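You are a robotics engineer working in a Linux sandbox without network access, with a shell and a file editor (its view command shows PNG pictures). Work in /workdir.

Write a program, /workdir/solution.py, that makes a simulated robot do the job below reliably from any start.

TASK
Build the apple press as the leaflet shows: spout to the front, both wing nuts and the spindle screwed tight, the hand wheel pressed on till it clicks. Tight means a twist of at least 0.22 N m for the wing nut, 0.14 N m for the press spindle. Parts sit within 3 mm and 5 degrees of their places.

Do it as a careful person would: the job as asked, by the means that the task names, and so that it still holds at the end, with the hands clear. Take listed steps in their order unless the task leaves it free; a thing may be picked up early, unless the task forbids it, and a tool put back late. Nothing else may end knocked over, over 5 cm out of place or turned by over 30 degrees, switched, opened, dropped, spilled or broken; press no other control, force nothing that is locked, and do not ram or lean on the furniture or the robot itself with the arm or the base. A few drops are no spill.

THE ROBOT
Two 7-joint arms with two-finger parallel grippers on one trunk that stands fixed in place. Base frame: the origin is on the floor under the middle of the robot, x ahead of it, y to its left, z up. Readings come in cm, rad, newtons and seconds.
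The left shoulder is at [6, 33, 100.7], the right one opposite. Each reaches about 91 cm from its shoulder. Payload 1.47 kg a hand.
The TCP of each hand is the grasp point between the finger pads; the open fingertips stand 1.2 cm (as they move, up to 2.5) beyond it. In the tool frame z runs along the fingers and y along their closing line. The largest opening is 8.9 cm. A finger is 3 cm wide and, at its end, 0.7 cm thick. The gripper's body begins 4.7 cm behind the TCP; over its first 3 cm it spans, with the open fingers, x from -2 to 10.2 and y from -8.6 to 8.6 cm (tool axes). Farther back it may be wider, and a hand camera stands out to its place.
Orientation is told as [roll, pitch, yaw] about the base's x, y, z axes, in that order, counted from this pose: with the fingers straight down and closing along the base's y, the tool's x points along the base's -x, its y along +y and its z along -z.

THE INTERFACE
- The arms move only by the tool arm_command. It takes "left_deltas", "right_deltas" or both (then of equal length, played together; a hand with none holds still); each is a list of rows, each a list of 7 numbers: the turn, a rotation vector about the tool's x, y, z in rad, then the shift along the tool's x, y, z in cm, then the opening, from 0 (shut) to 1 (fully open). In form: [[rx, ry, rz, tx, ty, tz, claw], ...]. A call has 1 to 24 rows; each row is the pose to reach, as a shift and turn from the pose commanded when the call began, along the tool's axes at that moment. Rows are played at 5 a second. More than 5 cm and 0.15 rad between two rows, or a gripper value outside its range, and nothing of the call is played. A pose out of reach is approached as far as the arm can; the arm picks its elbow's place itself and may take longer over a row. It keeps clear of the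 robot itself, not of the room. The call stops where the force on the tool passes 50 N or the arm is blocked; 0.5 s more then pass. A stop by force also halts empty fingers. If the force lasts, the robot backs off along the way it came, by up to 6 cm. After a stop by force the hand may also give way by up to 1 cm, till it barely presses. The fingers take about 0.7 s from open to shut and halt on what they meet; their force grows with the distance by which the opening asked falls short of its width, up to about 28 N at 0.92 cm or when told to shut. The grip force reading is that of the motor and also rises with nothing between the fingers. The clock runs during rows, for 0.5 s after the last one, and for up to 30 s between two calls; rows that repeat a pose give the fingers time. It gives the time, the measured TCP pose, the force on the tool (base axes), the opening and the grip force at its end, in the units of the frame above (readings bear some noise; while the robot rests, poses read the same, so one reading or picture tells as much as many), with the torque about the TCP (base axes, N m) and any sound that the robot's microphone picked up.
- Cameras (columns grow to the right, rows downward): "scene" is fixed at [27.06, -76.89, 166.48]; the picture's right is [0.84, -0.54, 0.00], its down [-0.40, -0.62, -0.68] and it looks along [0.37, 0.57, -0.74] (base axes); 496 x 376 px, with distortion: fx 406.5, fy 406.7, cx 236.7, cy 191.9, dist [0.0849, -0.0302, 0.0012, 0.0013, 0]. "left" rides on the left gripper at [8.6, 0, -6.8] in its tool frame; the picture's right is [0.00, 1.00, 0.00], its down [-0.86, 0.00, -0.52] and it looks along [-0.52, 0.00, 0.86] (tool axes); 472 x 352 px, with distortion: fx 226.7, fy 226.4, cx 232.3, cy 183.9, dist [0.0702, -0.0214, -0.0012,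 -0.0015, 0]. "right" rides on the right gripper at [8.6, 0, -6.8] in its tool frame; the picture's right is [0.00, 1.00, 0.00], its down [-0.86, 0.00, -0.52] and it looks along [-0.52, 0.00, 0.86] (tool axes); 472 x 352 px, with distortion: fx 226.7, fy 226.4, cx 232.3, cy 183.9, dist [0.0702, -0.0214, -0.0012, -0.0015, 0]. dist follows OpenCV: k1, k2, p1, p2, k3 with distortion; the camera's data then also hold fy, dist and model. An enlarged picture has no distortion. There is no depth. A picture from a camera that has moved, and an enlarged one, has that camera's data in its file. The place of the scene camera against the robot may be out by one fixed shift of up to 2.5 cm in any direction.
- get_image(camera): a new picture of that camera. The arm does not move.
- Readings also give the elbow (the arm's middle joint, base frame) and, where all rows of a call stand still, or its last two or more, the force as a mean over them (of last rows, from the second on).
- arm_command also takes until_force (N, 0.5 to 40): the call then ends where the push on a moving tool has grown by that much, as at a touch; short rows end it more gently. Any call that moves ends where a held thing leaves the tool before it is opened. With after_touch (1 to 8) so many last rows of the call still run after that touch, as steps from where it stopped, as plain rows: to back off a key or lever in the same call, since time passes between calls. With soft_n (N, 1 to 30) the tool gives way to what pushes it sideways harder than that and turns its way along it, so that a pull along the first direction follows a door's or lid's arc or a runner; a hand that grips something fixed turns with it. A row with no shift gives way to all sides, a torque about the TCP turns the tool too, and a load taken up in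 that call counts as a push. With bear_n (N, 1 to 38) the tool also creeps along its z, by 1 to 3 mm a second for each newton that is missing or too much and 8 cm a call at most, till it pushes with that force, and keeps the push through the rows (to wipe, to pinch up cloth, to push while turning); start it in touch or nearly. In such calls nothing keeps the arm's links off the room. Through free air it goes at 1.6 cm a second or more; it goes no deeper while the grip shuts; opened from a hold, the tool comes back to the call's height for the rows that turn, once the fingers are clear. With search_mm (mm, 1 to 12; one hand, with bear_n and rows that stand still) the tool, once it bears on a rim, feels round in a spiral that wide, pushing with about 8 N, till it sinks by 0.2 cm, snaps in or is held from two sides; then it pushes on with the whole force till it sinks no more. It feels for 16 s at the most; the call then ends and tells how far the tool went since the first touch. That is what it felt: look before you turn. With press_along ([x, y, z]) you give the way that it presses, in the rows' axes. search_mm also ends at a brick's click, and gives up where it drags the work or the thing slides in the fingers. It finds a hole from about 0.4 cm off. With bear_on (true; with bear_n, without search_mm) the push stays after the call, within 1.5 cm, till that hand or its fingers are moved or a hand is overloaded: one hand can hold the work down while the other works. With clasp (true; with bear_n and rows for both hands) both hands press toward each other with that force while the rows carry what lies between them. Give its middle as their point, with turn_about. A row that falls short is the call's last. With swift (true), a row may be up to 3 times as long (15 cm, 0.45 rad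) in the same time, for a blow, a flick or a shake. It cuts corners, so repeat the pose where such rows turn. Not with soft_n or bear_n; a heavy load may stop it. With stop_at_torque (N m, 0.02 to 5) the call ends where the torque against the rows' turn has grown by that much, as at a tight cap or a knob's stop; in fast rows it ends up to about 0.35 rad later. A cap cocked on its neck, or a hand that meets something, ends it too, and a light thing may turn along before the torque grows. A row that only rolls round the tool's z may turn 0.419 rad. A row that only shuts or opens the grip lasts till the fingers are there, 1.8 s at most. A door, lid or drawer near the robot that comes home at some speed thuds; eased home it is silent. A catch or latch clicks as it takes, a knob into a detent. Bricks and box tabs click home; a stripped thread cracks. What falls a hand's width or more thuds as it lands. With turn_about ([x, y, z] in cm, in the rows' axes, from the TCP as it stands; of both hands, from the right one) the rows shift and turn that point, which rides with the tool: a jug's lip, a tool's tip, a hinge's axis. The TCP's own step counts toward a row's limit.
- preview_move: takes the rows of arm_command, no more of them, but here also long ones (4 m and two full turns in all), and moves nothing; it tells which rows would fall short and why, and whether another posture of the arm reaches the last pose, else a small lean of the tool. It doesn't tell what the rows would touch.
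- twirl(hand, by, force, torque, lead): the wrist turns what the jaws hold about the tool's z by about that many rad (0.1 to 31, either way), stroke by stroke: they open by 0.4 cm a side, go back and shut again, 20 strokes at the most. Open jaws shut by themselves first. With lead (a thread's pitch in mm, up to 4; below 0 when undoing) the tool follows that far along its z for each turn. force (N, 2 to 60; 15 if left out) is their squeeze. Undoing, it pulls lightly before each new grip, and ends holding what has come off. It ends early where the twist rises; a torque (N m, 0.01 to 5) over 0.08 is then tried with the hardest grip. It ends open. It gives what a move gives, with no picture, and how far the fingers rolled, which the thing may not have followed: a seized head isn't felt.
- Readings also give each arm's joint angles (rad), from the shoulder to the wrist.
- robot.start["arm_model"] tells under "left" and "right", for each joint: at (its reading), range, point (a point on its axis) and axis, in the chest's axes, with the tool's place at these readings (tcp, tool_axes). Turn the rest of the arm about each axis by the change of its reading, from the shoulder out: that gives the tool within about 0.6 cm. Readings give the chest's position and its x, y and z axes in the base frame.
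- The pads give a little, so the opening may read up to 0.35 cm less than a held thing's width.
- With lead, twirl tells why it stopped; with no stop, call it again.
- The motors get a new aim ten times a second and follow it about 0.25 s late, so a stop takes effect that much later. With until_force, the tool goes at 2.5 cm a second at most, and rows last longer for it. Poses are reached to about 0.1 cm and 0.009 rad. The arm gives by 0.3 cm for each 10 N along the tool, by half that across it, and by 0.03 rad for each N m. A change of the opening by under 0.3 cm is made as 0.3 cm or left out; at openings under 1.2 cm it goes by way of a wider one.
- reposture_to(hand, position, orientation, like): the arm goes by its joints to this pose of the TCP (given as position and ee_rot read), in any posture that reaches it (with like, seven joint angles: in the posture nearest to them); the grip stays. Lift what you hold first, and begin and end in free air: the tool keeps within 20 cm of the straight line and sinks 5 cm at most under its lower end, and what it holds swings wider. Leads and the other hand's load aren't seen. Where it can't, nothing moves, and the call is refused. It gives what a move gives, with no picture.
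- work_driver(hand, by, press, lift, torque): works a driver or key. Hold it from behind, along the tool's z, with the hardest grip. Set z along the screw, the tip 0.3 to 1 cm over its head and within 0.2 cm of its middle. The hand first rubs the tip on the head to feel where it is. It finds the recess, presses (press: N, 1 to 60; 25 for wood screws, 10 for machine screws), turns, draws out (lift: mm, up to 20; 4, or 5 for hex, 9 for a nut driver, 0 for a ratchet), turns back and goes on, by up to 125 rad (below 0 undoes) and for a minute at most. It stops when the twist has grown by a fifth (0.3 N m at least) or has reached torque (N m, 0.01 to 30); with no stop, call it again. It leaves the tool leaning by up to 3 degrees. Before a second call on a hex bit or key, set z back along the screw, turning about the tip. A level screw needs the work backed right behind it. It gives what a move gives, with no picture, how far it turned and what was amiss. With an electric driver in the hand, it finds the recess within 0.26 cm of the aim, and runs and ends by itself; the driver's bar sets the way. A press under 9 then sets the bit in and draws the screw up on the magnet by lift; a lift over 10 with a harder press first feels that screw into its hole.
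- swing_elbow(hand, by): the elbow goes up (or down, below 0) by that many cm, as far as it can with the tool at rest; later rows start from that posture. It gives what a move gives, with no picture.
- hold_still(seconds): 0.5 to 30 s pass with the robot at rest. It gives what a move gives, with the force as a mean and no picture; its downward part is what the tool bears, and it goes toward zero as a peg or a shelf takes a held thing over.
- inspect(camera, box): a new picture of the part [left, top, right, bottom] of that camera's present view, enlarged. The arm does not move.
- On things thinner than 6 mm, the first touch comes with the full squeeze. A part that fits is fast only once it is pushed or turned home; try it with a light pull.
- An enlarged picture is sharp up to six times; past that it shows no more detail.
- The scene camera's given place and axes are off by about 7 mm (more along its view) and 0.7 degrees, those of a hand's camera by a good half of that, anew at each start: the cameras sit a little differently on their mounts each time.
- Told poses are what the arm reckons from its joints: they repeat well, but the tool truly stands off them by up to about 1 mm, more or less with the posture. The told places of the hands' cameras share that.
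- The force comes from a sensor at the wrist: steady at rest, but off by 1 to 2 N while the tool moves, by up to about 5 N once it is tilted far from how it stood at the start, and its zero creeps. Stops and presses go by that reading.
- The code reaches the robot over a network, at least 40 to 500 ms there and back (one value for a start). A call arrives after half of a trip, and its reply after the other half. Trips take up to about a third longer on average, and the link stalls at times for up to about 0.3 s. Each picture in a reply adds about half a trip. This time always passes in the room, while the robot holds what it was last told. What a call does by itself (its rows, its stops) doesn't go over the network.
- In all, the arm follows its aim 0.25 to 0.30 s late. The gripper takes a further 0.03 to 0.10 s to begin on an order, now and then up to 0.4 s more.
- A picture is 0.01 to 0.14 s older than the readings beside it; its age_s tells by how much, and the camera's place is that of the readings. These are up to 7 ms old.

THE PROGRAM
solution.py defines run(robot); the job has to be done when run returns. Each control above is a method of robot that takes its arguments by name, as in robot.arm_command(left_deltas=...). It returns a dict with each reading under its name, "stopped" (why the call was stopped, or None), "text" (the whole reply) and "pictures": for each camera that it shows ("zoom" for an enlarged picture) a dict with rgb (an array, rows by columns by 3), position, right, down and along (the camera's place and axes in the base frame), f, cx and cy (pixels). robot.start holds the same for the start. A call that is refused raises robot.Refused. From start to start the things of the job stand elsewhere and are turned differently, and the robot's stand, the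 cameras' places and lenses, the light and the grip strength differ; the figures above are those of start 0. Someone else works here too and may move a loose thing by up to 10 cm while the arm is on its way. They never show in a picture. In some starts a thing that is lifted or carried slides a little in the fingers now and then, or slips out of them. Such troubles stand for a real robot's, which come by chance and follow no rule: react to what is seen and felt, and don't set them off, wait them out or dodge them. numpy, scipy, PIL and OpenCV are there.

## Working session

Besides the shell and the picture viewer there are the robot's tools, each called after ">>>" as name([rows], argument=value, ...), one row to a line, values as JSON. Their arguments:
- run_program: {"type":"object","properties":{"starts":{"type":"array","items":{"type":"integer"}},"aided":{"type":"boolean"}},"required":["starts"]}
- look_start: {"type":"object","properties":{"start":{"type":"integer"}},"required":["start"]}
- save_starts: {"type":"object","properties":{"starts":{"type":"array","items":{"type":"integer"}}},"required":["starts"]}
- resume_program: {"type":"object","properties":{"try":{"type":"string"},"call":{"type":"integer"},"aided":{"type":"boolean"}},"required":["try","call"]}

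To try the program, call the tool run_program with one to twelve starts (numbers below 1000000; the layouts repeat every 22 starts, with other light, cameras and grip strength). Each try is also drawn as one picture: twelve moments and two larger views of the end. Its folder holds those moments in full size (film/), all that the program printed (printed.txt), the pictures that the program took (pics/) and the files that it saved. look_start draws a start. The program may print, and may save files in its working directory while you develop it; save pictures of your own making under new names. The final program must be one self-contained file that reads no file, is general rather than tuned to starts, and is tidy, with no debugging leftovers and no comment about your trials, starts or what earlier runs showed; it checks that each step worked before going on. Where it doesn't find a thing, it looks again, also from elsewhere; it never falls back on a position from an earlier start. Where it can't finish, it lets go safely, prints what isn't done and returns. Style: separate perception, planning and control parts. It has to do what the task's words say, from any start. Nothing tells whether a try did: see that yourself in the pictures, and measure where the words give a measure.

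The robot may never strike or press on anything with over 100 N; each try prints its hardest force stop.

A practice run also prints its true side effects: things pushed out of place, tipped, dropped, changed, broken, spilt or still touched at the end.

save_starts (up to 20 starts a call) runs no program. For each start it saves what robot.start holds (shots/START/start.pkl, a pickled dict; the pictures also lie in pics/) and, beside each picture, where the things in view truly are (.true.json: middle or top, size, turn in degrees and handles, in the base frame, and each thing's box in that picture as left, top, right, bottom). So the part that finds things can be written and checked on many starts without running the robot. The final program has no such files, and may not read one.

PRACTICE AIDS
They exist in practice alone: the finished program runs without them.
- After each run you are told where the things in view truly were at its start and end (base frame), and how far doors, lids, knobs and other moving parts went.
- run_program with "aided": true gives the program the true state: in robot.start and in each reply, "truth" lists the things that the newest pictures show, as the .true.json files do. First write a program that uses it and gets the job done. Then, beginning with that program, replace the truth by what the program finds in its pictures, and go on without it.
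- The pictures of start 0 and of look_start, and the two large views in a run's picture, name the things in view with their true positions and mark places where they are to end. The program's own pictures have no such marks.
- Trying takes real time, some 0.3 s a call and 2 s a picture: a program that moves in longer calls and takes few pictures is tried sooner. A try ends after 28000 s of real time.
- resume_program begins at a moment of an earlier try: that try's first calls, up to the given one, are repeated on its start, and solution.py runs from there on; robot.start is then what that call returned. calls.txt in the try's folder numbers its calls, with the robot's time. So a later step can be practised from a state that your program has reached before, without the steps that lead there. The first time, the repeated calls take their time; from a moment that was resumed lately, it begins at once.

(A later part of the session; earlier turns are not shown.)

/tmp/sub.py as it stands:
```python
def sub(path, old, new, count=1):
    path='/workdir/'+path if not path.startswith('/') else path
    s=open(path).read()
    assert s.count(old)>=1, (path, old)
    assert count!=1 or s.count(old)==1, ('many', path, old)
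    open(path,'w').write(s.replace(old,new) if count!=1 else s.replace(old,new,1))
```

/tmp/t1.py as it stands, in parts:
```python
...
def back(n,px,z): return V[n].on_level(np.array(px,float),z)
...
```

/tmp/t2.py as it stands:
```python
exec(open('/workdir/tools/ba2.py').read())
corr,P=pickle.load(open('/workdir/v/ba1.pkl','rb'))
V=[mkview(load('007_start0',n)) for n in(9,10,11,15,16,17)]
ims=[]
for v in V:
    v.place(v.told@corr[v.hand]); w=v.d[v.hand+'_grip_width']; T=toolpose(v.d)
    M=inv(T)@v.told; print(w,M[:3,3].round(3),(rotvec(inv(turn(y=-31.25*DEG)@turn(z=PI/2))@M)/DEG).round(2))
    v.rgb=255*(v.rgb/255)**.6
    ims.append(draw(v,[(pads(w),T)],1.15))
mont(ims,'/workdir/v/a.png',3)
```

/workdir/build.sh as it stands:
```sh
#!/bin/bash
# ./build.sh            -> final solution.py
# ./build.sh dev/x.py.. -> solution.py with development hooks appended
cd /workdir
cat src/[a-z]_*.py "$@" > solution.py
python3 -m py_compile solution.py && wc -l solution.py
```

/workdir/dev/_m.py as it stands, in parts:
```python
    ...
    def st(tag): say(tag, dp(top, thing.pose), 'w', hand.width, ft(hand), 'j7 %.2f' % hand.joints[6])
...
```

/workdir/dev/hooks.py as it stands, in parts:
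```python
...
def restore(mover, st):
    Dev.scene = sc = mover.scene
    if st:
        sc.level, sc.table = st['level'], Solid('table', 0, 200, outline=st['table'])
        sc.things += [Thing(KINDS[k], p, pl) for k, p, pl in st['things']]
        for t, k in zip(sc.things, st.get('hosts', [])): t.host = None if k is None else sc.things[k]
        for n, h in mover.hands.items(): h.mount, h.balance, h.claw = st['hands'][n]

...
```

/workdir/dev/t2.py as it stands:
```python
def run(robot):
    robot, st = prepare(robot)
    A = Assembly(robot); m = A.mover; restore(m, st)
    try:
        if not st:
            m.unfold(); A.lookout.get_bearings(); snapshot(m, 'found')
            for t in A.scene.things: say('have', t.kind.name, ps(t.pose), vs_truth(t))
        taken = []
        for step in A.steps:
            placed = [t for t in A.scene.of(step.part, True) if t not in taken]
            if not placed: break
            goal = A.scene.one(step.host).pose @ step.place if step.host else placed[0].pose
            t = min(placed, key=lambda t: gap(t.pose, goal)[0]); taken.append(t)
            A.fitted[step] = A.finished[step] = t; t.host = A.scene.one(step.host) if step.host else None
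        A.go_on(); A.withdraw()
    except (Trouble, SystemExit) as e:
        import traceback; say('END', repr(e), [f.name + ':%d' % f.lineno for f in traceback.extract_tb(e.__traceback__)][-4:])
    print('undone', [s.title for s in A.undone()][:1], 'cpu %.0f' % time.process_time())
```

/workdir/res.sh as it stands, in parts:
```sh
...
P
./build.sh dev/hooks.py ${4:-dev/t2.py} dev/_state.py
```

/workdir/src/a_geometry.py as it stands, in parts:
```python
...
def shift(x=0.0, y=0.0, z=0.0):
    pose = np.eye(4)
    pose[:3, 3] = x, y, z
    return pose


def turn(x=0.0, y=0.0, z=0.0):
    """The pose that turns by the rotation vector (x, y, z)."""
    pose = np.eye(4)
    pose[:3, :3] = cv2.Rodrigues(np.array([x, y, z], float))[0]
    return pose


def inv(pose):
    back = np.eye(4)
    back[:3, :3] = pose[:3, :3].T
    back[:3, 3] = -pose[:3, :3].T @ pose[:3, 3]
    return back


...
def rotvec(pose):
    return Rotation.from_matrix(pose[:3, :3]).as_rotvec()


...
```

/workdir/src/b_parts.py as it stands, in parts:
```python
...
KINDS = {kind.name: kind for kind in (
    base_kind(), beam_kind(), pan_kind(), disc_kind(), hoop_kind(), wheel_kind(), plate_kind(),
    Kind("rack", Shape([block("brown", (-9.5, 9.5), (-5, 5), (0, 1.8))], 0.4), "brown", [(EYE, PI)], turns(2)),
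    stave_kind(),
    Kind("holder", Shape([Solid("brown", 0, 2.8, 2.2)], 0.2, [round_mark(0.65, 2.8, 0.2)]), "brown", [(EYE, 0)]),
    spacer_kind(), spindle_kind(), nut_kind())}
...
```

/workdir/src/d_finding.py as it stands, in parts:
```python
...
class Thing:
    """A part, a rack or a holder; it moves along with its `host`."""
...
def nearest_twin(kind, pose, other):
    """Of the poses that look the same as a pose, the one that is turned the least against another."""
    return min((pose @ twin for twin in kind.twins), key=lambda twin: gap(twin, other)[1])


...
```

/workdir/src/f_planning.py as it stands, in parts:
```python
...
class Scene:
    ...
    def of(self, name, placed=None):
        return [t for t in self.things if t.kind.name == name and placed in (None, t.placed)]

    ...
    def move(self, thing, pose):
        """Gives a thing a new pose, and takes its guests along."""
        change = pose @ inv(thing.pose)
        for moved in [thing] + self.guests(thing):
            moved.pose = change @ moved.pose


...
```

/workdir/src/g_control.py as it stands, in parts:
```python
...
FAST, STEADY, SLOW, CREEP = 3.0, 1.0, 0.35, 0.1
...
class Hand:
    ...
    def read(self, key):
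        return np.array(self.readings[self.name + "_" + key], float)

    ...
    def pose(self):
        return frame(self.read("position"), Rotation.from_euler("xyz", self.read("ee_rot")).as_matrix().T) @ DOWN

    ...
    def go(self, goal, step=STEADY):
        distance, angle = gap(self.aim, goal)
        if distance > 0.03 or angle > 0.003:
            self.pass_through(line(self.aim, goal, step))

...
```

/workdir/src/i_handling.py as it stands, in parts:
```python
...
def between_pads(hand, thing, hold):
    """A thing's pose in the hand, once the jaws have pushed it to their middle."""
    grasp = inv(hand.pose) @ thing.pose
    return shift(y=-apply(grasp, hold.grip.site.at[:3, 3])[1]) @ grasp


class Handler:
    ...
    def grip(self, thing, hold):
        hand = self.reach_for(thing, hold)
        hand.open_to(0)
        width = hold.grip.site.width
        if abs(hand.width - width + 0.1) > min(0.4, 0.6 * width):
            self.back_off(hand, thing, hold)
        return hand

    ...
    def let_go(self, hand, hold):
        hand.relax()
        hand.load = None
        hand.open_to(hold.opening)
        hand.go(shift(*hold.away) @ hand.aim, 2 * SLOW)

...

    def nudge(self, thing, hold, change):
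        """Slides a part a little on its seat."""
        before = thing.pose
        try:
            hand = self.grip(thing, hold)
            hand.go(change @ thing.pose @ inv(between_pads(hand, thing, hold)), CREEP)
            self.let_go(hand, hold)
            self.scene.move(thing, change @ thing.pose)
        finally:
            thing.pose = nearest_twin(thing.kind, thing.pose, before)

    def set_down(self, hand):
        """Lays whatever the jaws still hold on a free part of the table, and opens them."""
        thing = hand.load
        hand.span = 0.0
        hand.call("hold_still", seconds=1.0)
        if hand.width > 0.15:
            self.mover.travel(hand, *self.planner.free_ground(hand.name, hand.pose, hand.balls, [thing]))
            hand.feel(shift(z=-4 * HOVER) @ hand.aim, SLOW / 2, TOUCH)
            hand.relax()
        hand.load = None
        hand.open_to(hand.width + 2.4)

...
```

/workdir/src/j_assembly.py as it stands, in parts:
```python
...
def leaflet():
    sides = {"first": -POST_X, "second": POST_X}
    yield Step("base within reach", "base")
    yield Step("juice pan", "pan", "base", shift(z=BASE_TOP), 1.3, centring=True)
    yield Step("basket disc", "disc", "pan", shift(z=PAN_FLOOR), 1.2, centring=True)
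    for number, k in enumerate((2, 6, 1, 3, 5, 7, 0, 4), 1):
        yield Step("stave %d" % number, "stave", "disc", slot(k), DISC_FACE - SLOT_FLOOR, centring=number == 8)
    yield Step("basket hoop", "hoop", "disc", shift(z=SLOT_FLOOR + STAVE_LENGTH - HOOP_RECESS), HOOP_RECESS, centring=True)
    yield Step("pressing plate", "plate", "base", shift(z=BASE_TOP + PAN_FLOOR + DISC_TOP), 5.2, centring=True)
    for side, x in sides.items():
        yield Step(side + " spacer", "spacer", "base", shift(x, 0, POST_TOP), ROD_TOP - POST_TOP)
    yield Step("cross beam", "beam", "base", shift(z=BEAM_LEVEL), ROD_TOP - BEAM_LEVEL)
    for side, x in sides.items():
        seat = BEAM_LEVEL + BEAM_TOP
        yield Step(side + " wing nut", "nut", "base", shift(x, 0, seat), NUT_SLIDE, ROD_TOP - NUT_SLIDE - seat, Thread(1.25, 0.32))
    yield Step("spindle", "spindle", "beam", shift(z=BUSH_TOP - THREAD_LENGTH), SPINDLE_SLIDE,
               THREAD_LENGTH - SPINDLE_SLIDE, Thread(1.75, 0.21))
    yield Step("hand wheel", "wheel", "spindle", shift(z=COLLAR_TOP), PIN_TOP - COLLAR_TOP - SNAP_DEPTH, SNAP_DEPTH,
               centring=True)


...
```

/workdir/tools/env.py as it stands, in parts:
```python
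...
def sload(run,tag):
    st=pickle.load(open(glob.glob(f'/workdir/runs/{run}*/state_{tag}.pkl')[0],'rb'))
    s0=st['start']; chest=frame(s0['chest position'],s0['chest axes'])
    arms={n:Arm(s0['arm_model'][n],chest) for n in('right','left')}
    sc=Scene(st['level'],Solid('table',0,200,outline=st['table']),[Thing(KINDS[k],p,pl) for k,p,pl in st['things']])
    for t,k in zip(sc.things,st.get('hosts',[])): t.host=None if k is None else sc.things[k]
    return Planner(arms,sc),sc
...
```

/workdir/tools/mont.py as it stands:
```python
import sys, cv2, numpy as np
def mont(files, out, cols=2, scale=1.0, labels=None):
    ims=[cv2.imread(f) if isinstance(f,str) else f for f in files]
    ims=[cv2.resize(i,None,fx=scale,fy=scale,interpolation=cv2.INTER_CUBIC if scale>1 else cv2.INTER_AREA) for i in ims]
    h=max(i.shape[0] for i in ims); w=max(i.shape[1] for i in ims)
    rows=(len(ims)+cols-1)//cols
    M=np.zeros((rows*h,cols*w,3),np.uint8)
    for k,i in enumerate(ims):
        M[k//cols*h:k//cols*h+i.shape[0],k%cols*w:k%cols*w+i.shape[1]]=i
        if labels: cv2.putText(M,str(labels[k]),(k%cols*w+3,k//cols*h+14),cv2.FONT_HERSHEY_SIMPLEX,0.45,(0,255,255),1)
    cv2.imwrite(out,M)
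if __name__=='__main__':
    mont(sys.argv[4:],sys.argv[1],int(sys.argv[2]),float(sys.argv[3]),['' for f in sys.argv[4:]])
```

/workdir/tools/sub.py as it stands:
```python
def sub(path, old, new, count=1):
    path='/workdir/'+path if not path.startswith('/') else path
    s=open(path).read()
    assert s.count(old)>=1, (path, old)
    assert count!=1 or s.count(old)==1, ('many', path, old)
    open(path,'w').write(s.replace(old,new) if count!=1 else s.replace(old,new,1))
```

View /workdir/tmp/a.png

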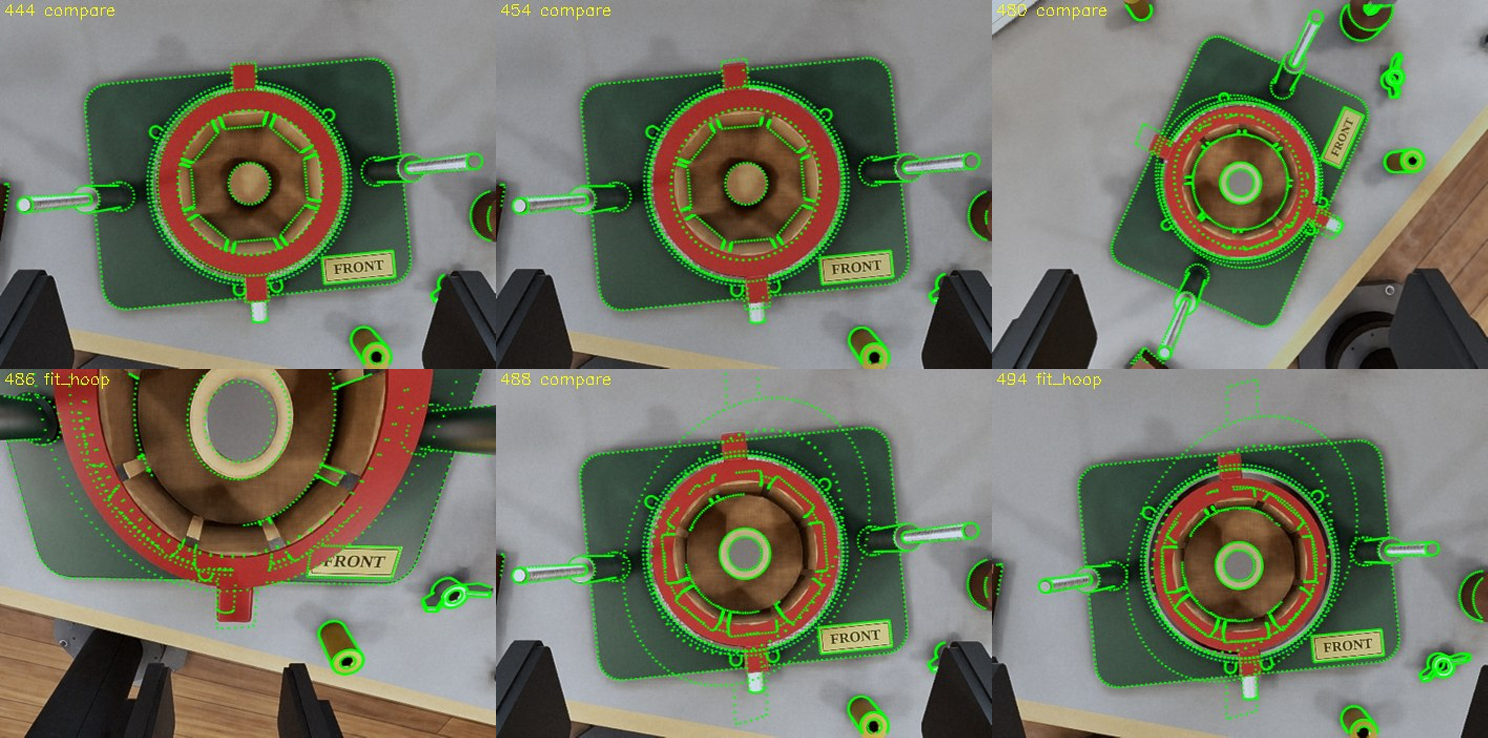

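```bash
cd /workdir && sed -n 1,58p src/a_geometry.py; cat > tmp/p.py <<'EOF'
exec(open('tools/env.py').read())
for run,tag in (('031_start7','stave_7'),('032_start7','stave_8'),('032_start7','basket_hoop'),('031_start7','hand_wheel'),('031_start5','hand_wheel')):
    pl,sc=sload(run,tag); print(run,tag,{t.kind.name:'%.0e'%np.abs(t.pose[:3,:3]@t.pose[:3,:3].T-np.eye(3)).max() for t in sc.things if t.placed})
EOF
python3 tmp/p.py
```

```text
"""Builds the apple press with two arms.

The file has five parts: geometry, the catalogue of parts, perception, planning and control.
Lengths are in cm, angles in rad, and poses are 4 x 4 matrices in the robot's base frame.
"""
import collections
import contextlib
import functools
import itertools
from dataclasses import dataclass, field, replace

import cv2
import numpy as np
from scipy.spatial.transform import Rotation

# ======================================================================================
# Geometry
# ======================================================================================

PI = np.pi
DEG = PI / 180
EYE = np.eye(4)
UP = np.array([0.0, 0.0, 1.0])


def unit(v):
    v = np.asarray(v, float)
    return v / np.maximum(np.linalg.norm(v, axis=-1, keepdims=True), 1e-12)


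def wrap(angle, period=2 * PI):
    return (angle + period / 2) % period - period / 2


def shift(x=0.0, y=0.0, z=0.0):
    pose = np.eye(4)
    pose[:3, 3] = x, y, z
    return pose


def turn(x=0.0, y=0.0, z=0.0):
    """The pose that turns by the rotation vector (x, y, z)."""
    pose = np.eye(4)
    pose[:3, :3] = cv2.Rodrigues(np.array([x, y, z], float))[0]
    return pose


def inv(pose):
    back = np.eye(4)
    back[:3, :3] = pose[:3, :3].T
    back[:3, 3] = -pose[:3, :3].T @ pose[:3, 3]
    return back


def apply(pose, points):
    return np.asarray(points, float) @ pose[:3, :3].T + pose[:3, 3]


031_start7 stave_7 {'base': '2e-15', 'pan': '8e-12', 'disc': '2e-07', 'stave': '5e-07'}
032_start7 stave_8 {'base': '5e-15', 'pan': '2e-11', 'disc': '4e-05', 'stave': '1e-04'}
032_start7 basket_hoop {'base': '5e-15', 'pan': '2e-10', 'disc': '1e-03', 'hoop': '1e-01', 'stave': '1e-03'}
031_start7 hand_wheel {'base': '1e-12', 'beam': '6e-12', 'pan': '7e-10', 'disc': '4e-05', 'hoop': '9e-02', 'wheel': '4e-14', 'plate': '1e-12', 'stave': '4e-05', 'spacer': '1e-12', 'spindle': '6e-15', 'nut': '8e-13'}
031_start5 hand_wheel {'base': '1e-11', 'beam': '3e-11', 'pan': '2e-06', 'disc': '1e-01', 'hoop': '4e-01', 'wheel': '8e-15', 'plate': '1e-11', 'stave': '1e-01', 'spacer': '1e-11', 'spindle': '1e-15', 'nut': '7e-16'}
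```

```bash
cd /workdir && python3 - <<'EOF'
exec(open('tools/sub.py').read())
sub('src/a_geometry.py','''    back = np.eye(4)
    back[:3, :3] = pose[:3, :3].T
    back[:3, 3] = -pose[:3, :3].T @ pose[:3, 3]
    return back
''','''    return np.linalg.inv(pose)
''')
s=open('src/i_handling.py').read()
a=s.index('    def nudge('); b=s.index('    def set_down(')
s=s[:a]+'''    def nudge(self, thing, hold, change):
        """Slides a part a little on its seat, if it can be gripped."""
        pose = thing.pose
        with contextlib.suppress(Trouble):
            hand = self.grip(thing, hold)
            try:
                hand.go(change @ thing.pose @ inv(between_pads(hand, thing, hold)), CREEP)
                pose = change @ pose
            finally:
                self.let_go(hand, hold)
        thing.pose = nearest_twin(thing.kind, thing.pose, pose)
        self.scene.move(thing, pose)

'''+s[b:]
open('src/i_handling.py','w').write(s)
sub('dev/hooks.py','''        sc.things += [Thing(KINDS[k], p, pl) for k, p, pl in st['things']]
''','''        sc.things += [Thing(KINDS[k], shift(*p[:3, 3]) @ turn(*rotvec(p)), pl) for k, p, pl in st['things']]
''')
EOF
sed -n 52,60p src/a_geometry.py; grep -n "def frame" -A8 src/a_geometry.py; grep -n "frame(" src/e_kinematics.py
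cat > dev/t4.py <<'EOF'
TRUE_DISTANCE = 0.07
_restore = restore
def restore(mover, st):
    _restore(mover, st)
    for t in mover.scene.of('spindle'): t.pose = t.pose @ shift(z=-0.3)
EOF
cat dev/t2.py >> dev/t4.py; ./res.sh 031_start7 stave_7 none dev/t4.py
```

```text
def apply(pose, points):
    return np.asarray(points, float) @ pose[:3, :3].T + pose[:3, 3]


def rotvec(pose):
    return Rotation.from_matrix(pose[:3, :3]).as_rotvec()


def yaw_of(pose):
7:def frame(position, axes):
38:        self.tool = chest @ frame(model["tcp"], model["tool_axes"])
2779 solution.py
resume 031_start7 call 345
```

>>> resume_program(try="031_start7", call=345, aided=true)

```text
start 7: the program ran to its end; ended at 2136 s after 362 calls; force stops 0; side effects: none; picture: runs/033_start7/film.png
truly, at the start (base frame, cm): apple press base middle [70.8, -16.1, 82.9], turned -86.0 degrees; juice pan middle [74.1, 10.5, 75.2], turned -90.0 degrees; basket disc middle [78.2, -39.4, 75.6], turned -94.0 degrees; basket stave middle [53.8, 21.2, 78.3], turned -90.0 degrees; basket stave middle [53.8, 16.6, 78.3], turned -90.0 degrees; basket stave middle [53.9, 12.0, 78.3], turned -90.0 degrees; basket stave middle [53.9, 7.4, 78.3], turned -90.0 degrees; basket stave middle [60.2, 21.2, 78.3], turned -90.0 degrees; basket stave middle [60.2, 16.6, 78.3], turned -90.0 degrees; basket stave middle [60.3, 12.0, 78.3], turned -90.0 degrees; basket stave middle [60.3, 7.4, 78.3], turned -90.0 degrees; basket hoop middle [85.6, -59.6, 74.8], turned -145.0 degrees; pressing plate middle [73.7, 26.3, 77.1], turned -55.0 degrees; cross beam middle [54.2, -11.7, 75.6], turned -82.0 degrees; brass spacer middle [85.6, -22.7, 76.0], turned 58.0 degrees; brass spacer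 middle [54.3, -27.6, 76.0], turned 97.0 degrees
truly, at the end (base frame, cm): apple press base middle [65.8, -15.4, 82.9], turned -74.0 degrees; juice pan middle [64.3, -15.9, 76.5], turned -75.0 degrees; basket disc middle [65.9, -15.4, 77.3], turned -76.0 degrees; basket stave middle [70.2, -17.9, 80.0], turned -121.0 degrees; basket stave middle [68.4, -11.1, 80.0], turned 150.0 degrees; basket stave middle [61.8, -12.9, 80.0], turned -121.0 degrees; basket stave middle [63.5, -19.6, 80.0], turned 149.0 degrees; basket stave middle [61.1, -16.6, 80.0], turned 104.0 degrees; basket stave middle [70.7, -14.2, 80.0], turned 104.0 degrees; basket stave middle [67.2, -20.1, 80.0], turned -165.0 degrees; basket stave middle [64.7, -10.6, 80.0], turned -165.0 degrees; basket hoop middle [65.9, -15.4, 83.2], turned -75.0 degrees; pressing plate middle [65.9, -15.4, 82.0], turned -101.0 degrees; cross beam middle [65.9, -15.4, 89.1], turned -74.0 degrees; brass spacer middle [68.7, -25.7, 85.5], turned 73.0 degrees; brass spacer middle [63.0, -5.1, 85.5], turned 55.0 degrees
cross beam: the beam slipped
second wing nut: the nut is not tight on its seat
undone [] cpu 88
```

```bash
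cd /workdir; grep "compare\|nudge\|twirl\|TROUBLE\|=====\|seek\|snap\|spindle\|wheel\|refit nut" runs/033_start7/log.txt | sed 's/twirl {[^}]*}/twirl/' | cut -c1-200 | head -90
```

```text
[345] ===== stave 8 cpu 1
[370] seek [ 61.4  -16.58  76.32] y-74.7 t0.3[-0.3  0.4 -0.1] [-0.1   0.   -0.01]
[377] compare pan [0.04 0.21] y-0.3 true [0.03 0.24]; disc [0.02 0.29] y-1.8 true [-0.01  0.32]
[386] nudge pan left w1.2
[397] compare pan [-0.02 -0.01] y0.1 true [-0.03  0.05]; disc [-0.05  0.08] y-0.3 true [0.03 0.1 ]
[397] ===== basket hoop cpu 14
[417] compare pan [-0.01 -0.  ] y0.0 true [-0.03  0.05]; disc [-0.03  0.07] y-1.1 true [0.03 0.1 ]; hoop [-0.08  0.13] y-0.7 true [-0.07  0.12]
[425] nudge hoop right w1.6
[427] compare pan [-0.02  0.  ] y0.0 true [-0.03  0.05]; disc [-0.03  0.07] y-1.2 true [0.03 0.1 ]; hoop [-0.05 -0.  ] y0.1 true [0. 0.]
[427] ===== pressing plate cpu 27
[453] compare pan [-0.02 -0.  ] y0.0 true [-0.03  0.05]; disc [-0.04  0.07] y-1.2 true [0.03 0.1 ]; hoop [-0.04 -0.  ] y0.0 true [0. 0.]; plate [-0.05  0.01] y0.0 true [0.03 0.1 ]
[453] ===== first spacer cpu 34
[476] ===== second spacer cpu 45
[495] ===== cross beam cpu 47
[507] TROUBLE Lost('the beam slipped') ['pass_through:1845', 'follow:1835', 'rows:1829', 'call:1823']
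[514] ===== cross beam cpu 50
[534] ===== first wing nut cpu 52
[539] refit nut sup 0.86 n287 [-0.027  0.01   0.   ] [ 0.    0.   -0.36] 
[555] refit nut sup 0.92 n278 [0.005 0.022 0.   ] [0.   0.   0.17] 
[557] refit nut sup 0.91 n279 [-0.006  0.01   0.065] [ 0.    0.   -0.11] 
[560] twirl -> fingers rolled: 12.566 | strokes: 6
[562] refit nut sup 0.91 n278 [ 0.001  0.01  -0.243] [ 0.    0.   -0.18] 
[564] twirl -> fingers rolled: 12.566 | strokes: 6
[566] refit nut sup 0.88 n269 [ 0.     0.016 -0.207] [ 0.    0.   -0.22] 
[568] twirl -> fingers rolled: 12.566 | strokes: 6
[570] refit nut sup 0.86 n261 [ 0.008 -0.014 -0.205] [ 0.    0.   -0.01] 
[572] twirl -> fingers rolled: 0.349 | strokes: 2 | stopped: the twist at the wrist rose to the torque asked for
[574] refit nut sup 0.83 n271 [ 0.004 -0.062 -0.042] [0.   0.   4.69] 
[575] ===== second wing nut cpu 56
[579] refit nut sup 0.83 n287 [-0.026 -0.061  0.   ] [ 0.   -0.   -0.85] 
[595] refit nut sup 0.88 n281 [ 0.051 -0.075  0.   ] [ 0.    0.   -0.07] 
[597] refit nut sup 0.86 n281 [-0.004  0.015  0.031] [ 0.    0.   -0.38] 
[600] twirl -> fingers rolled: 12.566 | strokes: 5
[602] refit nut sup 0.89 n272 [-0.08  -0.009 -0.168] [0.   0.   0.88] 
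[604] twirl -> fingers rolled: 12.566 | strokes: 5
[606] refit nut sup 0.91 n269 [-0.002  0.001 -0.119] [ 0.    0.   -0.11] 
[608] twirl -> fingers rolled: 12.566 | strokes: 5
[610] refit nut sup 0.83 n270 [ 0.002 -0.008 -0.156] [ 0.   0.  -0.2] 
[612] twirl -> fingers rolled: 1.676 | strokes: 3 | stopped: the grip shut on nothing
[614] refit nut sup 0.87 n223 [ 0.078  0.157 -0.156] [ -0.    -0.   -90.02] 
[615] TROUBLE Trouble('the nut is not tight on its seat') ['work_on:2735', 'work_on:2543', 'screw:2400']
[615] ===== second wing nut cpu 61
[617] refit nut sup 0.85 n282 [ 0.004 -0.14   0.182] [ 0.    0.   -0.35] 
[620] twirl -> fingers rolled: 0.0 | strokes: 2 | stopped: the twist at the wrist rose to the torque asked for
[622] refit nut sup 0.82 n272 [ 0.001 -0.009  0.008] [0.   0.   8.25] 
[623] ===== spindle cpu 61
[623] routable spindle c0.0 right w2.7 t0>0 [ 66.97 -37.12  74.5 ] y167.0 t0.0 -> [ 65.92 -15.47  86.34] y-164.3 t0.0 beam
[626] refit spindle sup 0.81 n191 [-0.087 -0.017  0.   ] [0.   0.   0.26] 
[631] grasp spindle sup 0.65 n299 tool-frame [ 0.029 -0.005  0.   ] [ 0.09  0.02 -0.01] w 2.79 
[635] grasp spindle sup 0.69 n299 tool-frame [ 0.009 -0.007 -0.   ] [ 0.08  0.04 -0.01] w 2.79 
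[639] lower spindle proud 0.00 [ 0.028 -0.019  0.002] [-0.07 -0.2  -0.04] [0.4 0.4 0.6] [-0.07  0.05 -0.02] 
[642] refit spindle sup 0.90 n145 [-0.009 -0.004  0.   ] [-0.   -0.   -0.14] 
[644] refit spindle sup 0.92 n145 [ 0.002  0.004 -0.002] [ 0.   -0.   -1.85] 
[647] twirl -> fingers rolled: 12.566 | strokes: 6
[649] refit spindle sup 0.91 n138 [ 0.005 -0.012 -0.103] [ 0.    0.   -0.52] 
[651] twirl -> fingers rolled: 12.566 | strokes: 6
[653] refit spindle sup 0.89 n138 [ 0.003 -0.012 -0.134] [ 0.    0.   -0.54] 
[655] twirl -> fingers rolled: 12.217 | strokes: 7 | stopped: the twist at the wrist rose to the torque asked for
[657] refit spindle sup 0.92 n139 [ 0.003  0.    -0.164] [ 0.    0.   -1.59] 
[658] SNAPSHOT spindle
[658] ===== hand wheel cpu 65
[658] routable wheel c0.2 right w2.6 t0>0 [ 62.84 -61.1   74.  ] y90.0 t0.0 -> [ 65.98 -15.53  92.49] y159.3 t0.0 spindle
[663] refit wheel sup 0.73 n502 [-0.145 -0.044  0.   ] [-0.  0. -1.] 
[668] grasp wheel sup 0.72 n367 tool-frame [-0.016 -0.003 -0.002] [ 0.02 -0.16  0.09] w 2.6 
[672] grasp wheel sup 0.70 n372 tool-frame [ 0.005  0.    -0.001] [ 0.01 -0.07  0.32] w 2.6 
[673] refit spindle sup 0.68 n96 [-0.017 -0.002 -0.001] [0. 0. 0.] 
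[675] lower wheel proud 0.00 [-0.011  0.014  0.004] [-0.    0.14 -0.05] [0.4 0.1 1. ] [-0.04  0.02 -0.01] 
[678] refit wheel sup 0.74 n505 [0.029 0.042 0.   ] [ 0.   -0.   -0.13] 
[683] arm_command {'until_force': 40.0} -> heard: snap | stopped in row 17 (right hand): TOUCH
[686] compare pan [-0.12 -0.06] y0.6 true [-0.03  0.05]; disc [-0.13  0.01] y-0.5 true [0.03 0.1 ]; hoop [-0.05 -0.  ] y0.1 true [0. 0.]; plate [-0.17  0.04] y0.0 true [0.03 0.1 ]
[698] nudge pan left w1.2
[705] compare pan [0.03 0.01] y-0.5 true [0.1  0.02]; disc [0.01 0.08] y-1.7 true [0.03 0.1 ]; hoop [0.02 0.05] y-0.5 true [0.03 0.1 ]; plate [-0.12  0.03] y-0.0 true [0.03 0.1 ]
[705] SNAPSHOT hand_wheel
```

```bash
cd /workdir && sed -i 's/Thread(1.25, 0.32)/Thread(1.25, 0.3)/' src/j_assembly.py && ./build.sh dev/hooks.py dev/t2.py; rm -rf runs/00[2-6]* runs/01[0-9]* runs/02[0-8]*; du -sh runs; df -h /workdir | tail -1
```

```text
2772 solution.py
1.4G	runs
/dev/vda        252G  2.8G   79G   4% /
```

>>> run_program(starts=[8,9,10,11], aided=true)

```text
start 8: the program ran to its end; ended at 2133 s after 686 calls; force stops 0; side effects: none; picture: runs/034_start8/film.png
truly, at the start (base frame, cm): apple press base middle [73.7, -21.5, 82.9], turned -87.0 degrees; juice pan middle [76.9, 5.1, 75.2], turned -97.0 degrees; basket disc middle [76.2, -43.2, 75.6], turned -89.0 degrees; basket stave middle [54.6, 14.4, 78.3], turned -84.0 degrees; basket stave middle [55.1, 9.8, 78.3], turned -84.0 degrees; basket stave middle [55.5, 5.2, 78.3], turned -84.0 degrees; basket stave middle [56.0, 0.7, 78.3], turned -84.0 degrees; basket stave middle [61.0, 15.0, 78.3], turned -84.0 degrees; basket stave middle [61.5, 10.5, 78.3], turned -84.0 degrees; basket stave middle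 [61.9, 5.9, 78.3], turned -84.0 degrees; basket stave middle [62.4, 1.3, 78.3], turned -84.0 degrees; basket hoop middle [77.0, -66.7, 74.8], turned -62.0 degrees; pressing plate middle [86.0, 25.8, 77.1], turned -81.0 degrees; cross beam middle [56.7, -18.1, 75.6], turned -94.0 degrees; brass spacer middle [50.3, -24.0, 76.0], turned -116.0 degrees; brass spacer middle [56.5, -70.0, 76.0], turned 81.0 degrees
truly, at the end (base frame, cm): apple press base middle [67.2, -22.1, 82.9], turned -87.0 degrees; juice pan middle [65.6, -22.3, 76.5], turned -87.0 degrees; basket disc middle [67.3, -22.1, 77.3], turned -87.0 degrees; basket stave middle [70.6, -18.5, 80.0], turned 138.0 degrees; basket stave middle [63.6, -18.9, 80.0], turned -132.0 degrees; basket stave middle [64.0, -25.8, 80.0], turned 138.0 degrees; basket stave middle [70.9, -25.4, 80.0], turned -132.0 degrees; basket stave middle [62.4, -22.4, 80.0], turned -87.0 degrees; basket stave middle [72.2, -21.9, 80.0], turned 93.0 degrees; basket stave middle [67.6, -27.0, 80.0], turned -177.0 degrees; basket stave middle [67.1, -17.2, 80.0], turned -177.0 degrees; basket hoop middle [67.3, -22.1, 83.2], turned -87.0 degrees; pressing plate middle [67.2, -22.2, 82.0], turned -107.0 degrees; cross beam middle [67.2, -22.1, 89.1], turned -87.0 degrees; brass spacer middle [67.9, -32.8, 85.5], turned 175.0 degrees; brass spacer middle [66.6, -11.3, 85.5], turned 129.0 degrees
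first wing nut: the nut is not where it was
second wing nut: the nut is not tight on its seat
second wing nut: the nut is not tight on its seat
undone [] cpu 169

start 9: the program ran to its end; ended at 2422 s after 808 calls; force stops 0; side effects: none; picture: runs/034_start9/film.png
truly, at the start (base frame, cm): apple press base middle [74.2, -10.1, 82.9], turned -90.0 degrees; juice pan middle [76.7, 13.5, 75.2], turned -91.0 degrees; basket disc middle [82.8, -35.1, 75.6], turned -85.0 degrees; basket stave middle [55.4, 26.6, 78.3], turned -100.0 degrees; basket stave middle [54.6, 22.1, 78.3], turned -100.0 degrees; basket stave middle [53.8, 17.5, 78.3], turned -100.0 degrees; basket stave middle [53.0, 13.0, 78.3], turned -100.0 degrees; basket stave middle [61.7, 25.5, 78.3], turned -100.0 degrees; basket stave middle [60.9, 20.9, 78.3], turned -100.0 degrees; basket stave middle [60.1, 16.4, 78.3], turned -100.0 degrees; basket stave middle [59.3, 11.9, 78.3], turned -100.0 degrees; basket hoop middle [79.9, -54.4, 74.8], turned -55.0 degrees; pressing plate middle [74.5, 30.1, 77.1], turned -86.0 degrees; cross beam middle [52.6, -7.4, 75.6], turned -89.0 degrees; brass spacer middle [64.6, -28.3, 76.0], turned -168.0 degrees; brass spacer middle [59.8, -21.0, 76.0], turned 141.0 degrees
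truly, at the end (base frame, cm): apple press base middle [64.0, -9.9, 82.9], turned -78.0 degrees; juice pan middle [62.4, -10.3, 76.5], turned -78.0 degrees; basket disc middle [64.0, -10.0, 77.3], turned -77.0 degrees; basket stave middle [68.8, -8.9, 80.0], turned 103.0 degrees; basket stave middle [68.2, -12.6, 80.0], turned -122.0 degrees; basket stave middle [66.5, -5.9, 80.0], turned 148.0 degrees; basket stave middle [59.8, -7.5, 80.0], turned -122.0 degrees; basket stave middle [61.4, -14.2, 80.0], turned 148.0 degrees; basket stave middle [59.2, -11.2, 80.0], turned -77.0 degrees; basket stave middle [65.1, -14.8, 80.0], turned -167.0 degrees; basket stave middle [62.9, -5.2, 80.0], turned -167.0 degrees; basket hoop middle [64.0, -10.0, 83.2], turned -77.0 degrees; pressing plate middle [63.9, -9.9, 82.0], turned -117.0 degrees; cross beam middle [64.0, -10.0, 89.1], turned -77.0 degrees; brass spacer middle [66.3, -20.4, 85.5], turned -170.0 degrees; brass spacer middle [61.7, 0.7, 85.5], turned 155.0 degrees
stave 2: the stave sits askew
second wing nut: the nut is not tight on its seat
second wing nut: the nut is not tight on its seat
second wing nut: the nut is not tight on its seat
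second wing nut: the nut is not tight on its seat
spindle: the spindle stands otherwise than was planned for
undone [] cpu 183

start 10: the program ran to its end; ended at 2172 s after 673 calls; force stops 0; side effects: none; picture: runs/034_start10/film.png
truly, at the start (base frame, cm): apple press base middle [73.6, -13.7, 82.9], turned -93.0 degrees; juice pan middle [76.5, 14.3, 75.2], turned -88.0 degrees; basket disc middle [78.1, -37.9, 75.6], turned 171.0 degrees; basket stave middle [53.8, 19.8, 78.3], turned -89.0 degrees; basket stave middle [53.9, 15.2, 78.3], turned -89.0 degrees; basket stave middle [54.0, 10.6, 78.3], turned -89.0 degrees; basket stave middle [54.1, 6.0, 78.3], turned -89.0 degrees; basket stave middle [60.2, 20.0, 78.3], turned -89.0 degrees; basket stave middle [60.3, 15.4, 78.3], turned -89.0 degrees; basket stave middle [60.4, 10.8, 78.3], turned -89.0 degrees; basket stave middle [60.5, 6.2, 78.3], turned -89.0 degrees; basket hoop middle [80.3, -58.9, 74.8], turned 86.0 degrees; pressing plate middle [72.5, 33.8, 77.1], turned 165.0 degrees; cross beam middle [57.4, -13.7, 75.6], turned 90.0 degrees; brass spacer middle [66.4, -38.3, 76.0], turned 116.0 degrees; brass spacer middle [51.5, -7.9, 76.0], turned -170.0 degrees
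truly, at the end (base frame, cm): apple press base middle [65.8, -14.1, 82.9], turned -83.0 degrees; juice pan middle [64.2, -14.4, 76.5], turned -82.0 degrees; basket disc middle [65.9, -14.1, 77.3], turned -172.0 degrees; basket stave middle [69.8, -17.1, 80.0], turned -127.0 degrees; basket stave middle [68.9, -10.2, 80.0], turned 143.0 degrees; basket stave middle [62.0, -11.2, 80.0], turned -127.0 degrees; basket stave middle [62.9, -18.0, 80.0], turned 142.0 degrees; basket stave middle [61.0, -14.8, 80.0], turned 97.0 degrees; basket stave middle [70.7, -13.4, 80.0], turned -82.0 degrees; basket stave middle [66.6, -19.0, 80.0], turned -173.0 degrees; basket stave middle [65.3, -9.3, 80.0], turned -172.0 degrees; basket hoop middle [65.9, -14.1, 83.2], turned 97.0 degrees; pressing plate middle [65.9, -14.1, 82.0], turned 128.0 degrees; cross beam middle [65.9, -14.1, 89.1], turned 97.0 degrees; brass spacer middle [67.2, -24.8, 85.5], turned 152.0 degrees; brass spacer middle [64.5, -3.4, 85.5], turned -162.0 degrees
undone [] cpu 136

start 11: the program ran to its end; ended at 2430 s after 805 calls; force stops 0; side effects: none; picture: runs/034_start11/film.png
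truly, at the start (base frame, cm): apple press base middle [72.6, -11.1, 82.9], turned -90.0 degrees; juice pan middle [79.3, 16.6, 75.2], turned 101.0 degrees; basket disc middle [81.1, -36.5, 75.6], turned -101.0 degrees; basket stave middle [54.8, 24.0, 78.3], turned -94.0 degrees; basket stave middle [54.5, 19.4, 78.3], turned -94.0 degrees; basket stave middle [54.2, 14.8, 78.3], turned -94.0 degrees; basket stave middle [53.9, 10.2, 78.3], turned -94.0 degrees; basket stave middle [61.2, 23.6, 78.3], turned -94.0 degrees; basket stave middle [60.9, 19.0, 78.3], turned -94.0 degrees; basket stave middle [60.6, 14.4, 78.3], turned -94.0 degrees; basket stave middle [60.3, 9.8, 78.3], turned -94.0 degrees; basket hoop middle [75.4, -56.3, 74.8], turned -166.0 degrees; pressing plate middle [72.3, 37.8, 77.1], turned -117.0 degrees; cross beam middle [57.9, -8.8, 75.6], turned -91.0 degrees; brass spacer middle [63.7, -38.5, 76.0], turned 10.0 degrees; brass spacer middle [52.2, -34.8, 76.0], turned 26.0 degrees
truly, at the end (base frame, cm): apple press base middle [63.8, -9.4, 82.9], turned -81.0 degrees; juice pan middle [62.1, -9.6, 76.5], turned -80.0 degrees; basket disc middle [63.8, -9.4, 77.3], turned -81.0 degrees; basket stave middle [68.6, -8.5, 80.0], turned 99.0 degrees; basket stave middle [67.8, -12.2, 80.0], turned -126.0 degrees; basket stave middle [66.6, -5.4, 80.0], turned 144.0 degrees; basket stave middle [59.8, -6.5, 80.0], turned -126.0 degrees; basket stave middle [58.9, -10.1, 80.0], turned -80.0 degrees; basket stave middle [64.6, -14.2, 80.0], turned -171.0 degrees; basket stave middle [63.0, -4.5, 80.0], turned -171.0 degrees; basket stave middle [61.0, -13.3, 80.0], turned 144.0 degrees; basket hoop middle [63.8, -9.4, 83.2], turned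 -81.0 degrees; pressing plate middle [63.6, -9.3, 82.0], turned -156.0 degrees; cross beam middle [63.7, -9.4, 89.1], turned -81.0 degrees; brass spacer middle [65.5, -20.0, 85.5], turned -63.0 degrees; brass spacer middle [62.1, 1.2, 85.5], turned -17.0 degrees
pressing plate: the plate is not where it was
first spacer: the spacer slipped
hand wheel: the wheel slipped
undone [] cpu 210
```

```bash
cd /workdir; cp solution.py solution_034.py; for s in 8 9; do echo "--- $s"; sed -n '/===== second wing/,/===== spindle/p' runs/034_start$s/log.txt | grep "twirl\|TROUBLE\|refit nut\|NOT\|arm_command\|seek\|lower" | sed 's/twirl {[^}]*}/twirl/' | cut -c1-170 | tail -n +6; done; grep twir runs/034_start9/full.txt | cut -c1-170 | sed -n 5,14p
```

```text
--- 8
[582] arm_command {'until_force': 5.0} -> stopped in row 17 (right hand): TOUCH
[582] lower nut proud -0.02 [-0.023 -0.046 -0.019] [-0.12  0.04 -0.1 ] [ 0.8 -0.7 -0.4] [0.1  0.04 0.03] 
[585] refit nut sup 0.85 n322 [ 0.008 -0.045  0.   ] [ 0.   -0.   -0.16] 
[587] refit nut sup 0.79 n280 [ 0.002 -0.008  0.038] [0.   0.   0.06] 
[590] twirl -> fingers rolled: 12.566 | strokes: 6
[592] refit nut sup 0.86 n288 [ 0.005  0.002 -0.127] [0.   0.   0.77] 
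[594] twirl -> fingers rolled: 12.566 | strokes: 6
[596] refit nut sup 0.90 n269 [ 0.076  0.006 -0.001] [ 0.    0.   -0.11] 
[598] twirl -> fingers rolled: 12.566 | strokes: 6
[600] refit nut sup 0.80 n271 [-0.001 -0.001 -0.038] [0.   0.   0.02] 
[602] twirl -> fingers rolled: 1.518 | strokes: 3 | stopped: the grip shut on nothing
[604] refit nut sup 0.76 n285 [-0.158 -0.157  0.175] [  0.     0.   -89.81] 
[605] TROUBLE Trouble('the nut is not tight on its seat') ['work_on:2735', 'work_on:2543', 'screw:2400']
[607] refit nut sup 0.83 n270 [ 0.077  0.145 -0.142] [0.   0.   0.32] 
[610] twirl -> fingers rolled: 1.396 | strokes: 3 | stopped: the grip shut on nothing
[612] refit nut sup 0.74 n283 [-0.079 -0.157 -0.205] [ 0.    0.   86.49] 
[613] TROUBLE Trouble('the nut is not tight on its seat') ['work_on:2735', 'work_on:2543', 'screw:2400']
[615] refit nut sup 0.85 n271 [0.156 0.088 0.07 ] [ 0.    0.   -0.07] 
[618] twirl -> fingers rolled: 0.017 | strokes: 2 | stopped: the twist at the wrist rose to the torque asked for
[620] refit nut sup 0.77 n273 [ 0.     0.007 -0.044] [ 0.    0.   10.29] 
--- 9
[673] twirl -> fingers rolled: 12.566 | strokes: 6
[675] refit nut sup 0.92 n278 [ 0.007 -0.004 -0.174] [ 0.    0.   -0.06] 
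[677] twirl -> fingers rolled: 12.566 | strokes: 6
[679] refit nut sup 0.91 n269 [ 0.006 -0.007  0.057] [0.   0.   0.23] 
[681] twirl -> fingers rolled: 12.566 | strokes: 6
[683] refit nut sup 0.84 n270 [-0.002  0.026 -0.117] [ 0.    0.   -1.32] 
[685] twirl -> fingers rolled: 1.728 | strokes: 3 | stopped: the grip shut on nothing
[687] refit nut sup 0.78 n284 [-0.073 -0.08  -0.205] [ 0.    0.   85.37] 
[688] TROUBLE Trouble('the nut is not tight on its seat') ['work_on:2735', 'work_on:2543', 'screw:2400']
[690] refit nut sup 0.85 n271 [0.084 0.016 0.009] [ 0.    0.   -0.77] 
[693] twirl -> fingers rolled: 1.431 | strokes: 2 | stopped: the grip shut on nothing
[695] refit nut sup 0.77 n257 [-0.079  0.002  0.059] [ -0.    -0.   -90.03] 
[696] TROUBLE Trouble('the nut is not tight on its seat') ['work_on:2735', 'work_on:2543', 'screw:2400']
[698] refit nut sup 0.87 n270 [ 0.012  0.022 -0.031] [-0.    0.   -0.24] 
[701] twirl -> fingers rolled: 1.344 | strokes: 3 | stopped: the grip shut on nothing
[703] refit nut sup 0.71 n282 [-0.074 -0.158 -0.136] [ 0.    0.   85.74] 
[704] TROUBLE Trouble('the nut is not tight on its seat') ['work_on:2735', 'work_on:2543', 'screw:2400']
[706] refit nut sup 0.86 n269 [ 0.077  0.152 -0.129] [-0.   -0.   -1.57] 
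[709] twirl -> fingers rolled: 1.326 | strokes: 3 | stopped: the grip shut on nothing
[711] refit nut sup 0.80 n284 [-0.014 -0.077 -0.223] [ 0.    0.   85.39] 
[712] TROUBLE Trouble('the nut is not tight on its seat') ['work_on:2735', 'work_on:2543', 'screw:2400']
[714] refit nut sup 0.86 n281 [ 0.073  0.07  -0.056] [0.   0.   0.03] 
[717] twirl -> fingers rolled: 0.017 | strokes: 2 | stopped: the twist at the wrist rose to the torque asked for
[719] refit nut sup 0.82 n273 [-0.003  0.001  0.03 ] [0.   0.   8.66] 
[673] t1759.4 r twir  -> [66.37, -20.4, 94.13] [0.0, 0.002, -2.923] w6.71 F[0.3, -0.3, -0.7] T[0.04, 0.06, 0.02] g0.1
[677] t1815.3 r twir  -> [66.42, -20.37, 93.65] [0.017, -0.005, -2.93] w6.71 F[0.4, -0.4, -0.7] T[0.05, 0.09, 0.01] g0.0
[681] t1870.9 r twir  -> [66.32, -20.36, 93.6] [0.012, 0.007, -2.934] w6.71 F[0.4, -0.3, -0.5] T[0.05, 0.09, 0.01] g0.0
[685] t1901.6 r twir  -> [66.32, -20.51, 93.83] [0.0, -0.007, 1.201] w0.77 F[0.0, -0.3, 1.8] T[0.1, 0.0, 0.02] g27.8
[693] t1935.4 r twir  -> [66.22, -20.69, 93.48] [-0.007, 0.002, 1.245] w1.8 F[1.2, -0.8, -0.3] T[0.09, 0.2, 0.02] g27.9
[701] t1977.9 r twir  -> [66.25, -20.67, 93.82] [-0.005, -0.003, 1.372] w0.77 F[0.5, -0.3, -0.4] T[0.09, 0.03, 0.0] g27.3
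[709] t2019.8 r twir  -> [66.28, -20.63, 93.86] [0.002, -0.002, 1.384] w0.77 F[0.6, -0.4, -0.1] T[0.1, 0.04, 0.04] g28.0
[717] t2047.1 r twir  -> [66.35, -20.41, 93.54] [0.002, 0.0, 2.857] w6.71 F[0.6, -0.5, -0.8] T[0.08, 0.11, 0.01] g0.0
[767] t2230.1 r twir  -> [64.04, -9.93, 94.34] [0.016, 0.003, -2.822] w4.2 F[0.3, -0.7, -1.0] T[0.1, 0.08, 0.02] g0.0
[771] t2283.7 r twir  -> [64.08, -9.95, 93.93] [-0.014, 0.0, -2.827] w4.2 F[0.4, -1.0, -1.2] T[0.15, 0.1, 0.01] g0.0
```

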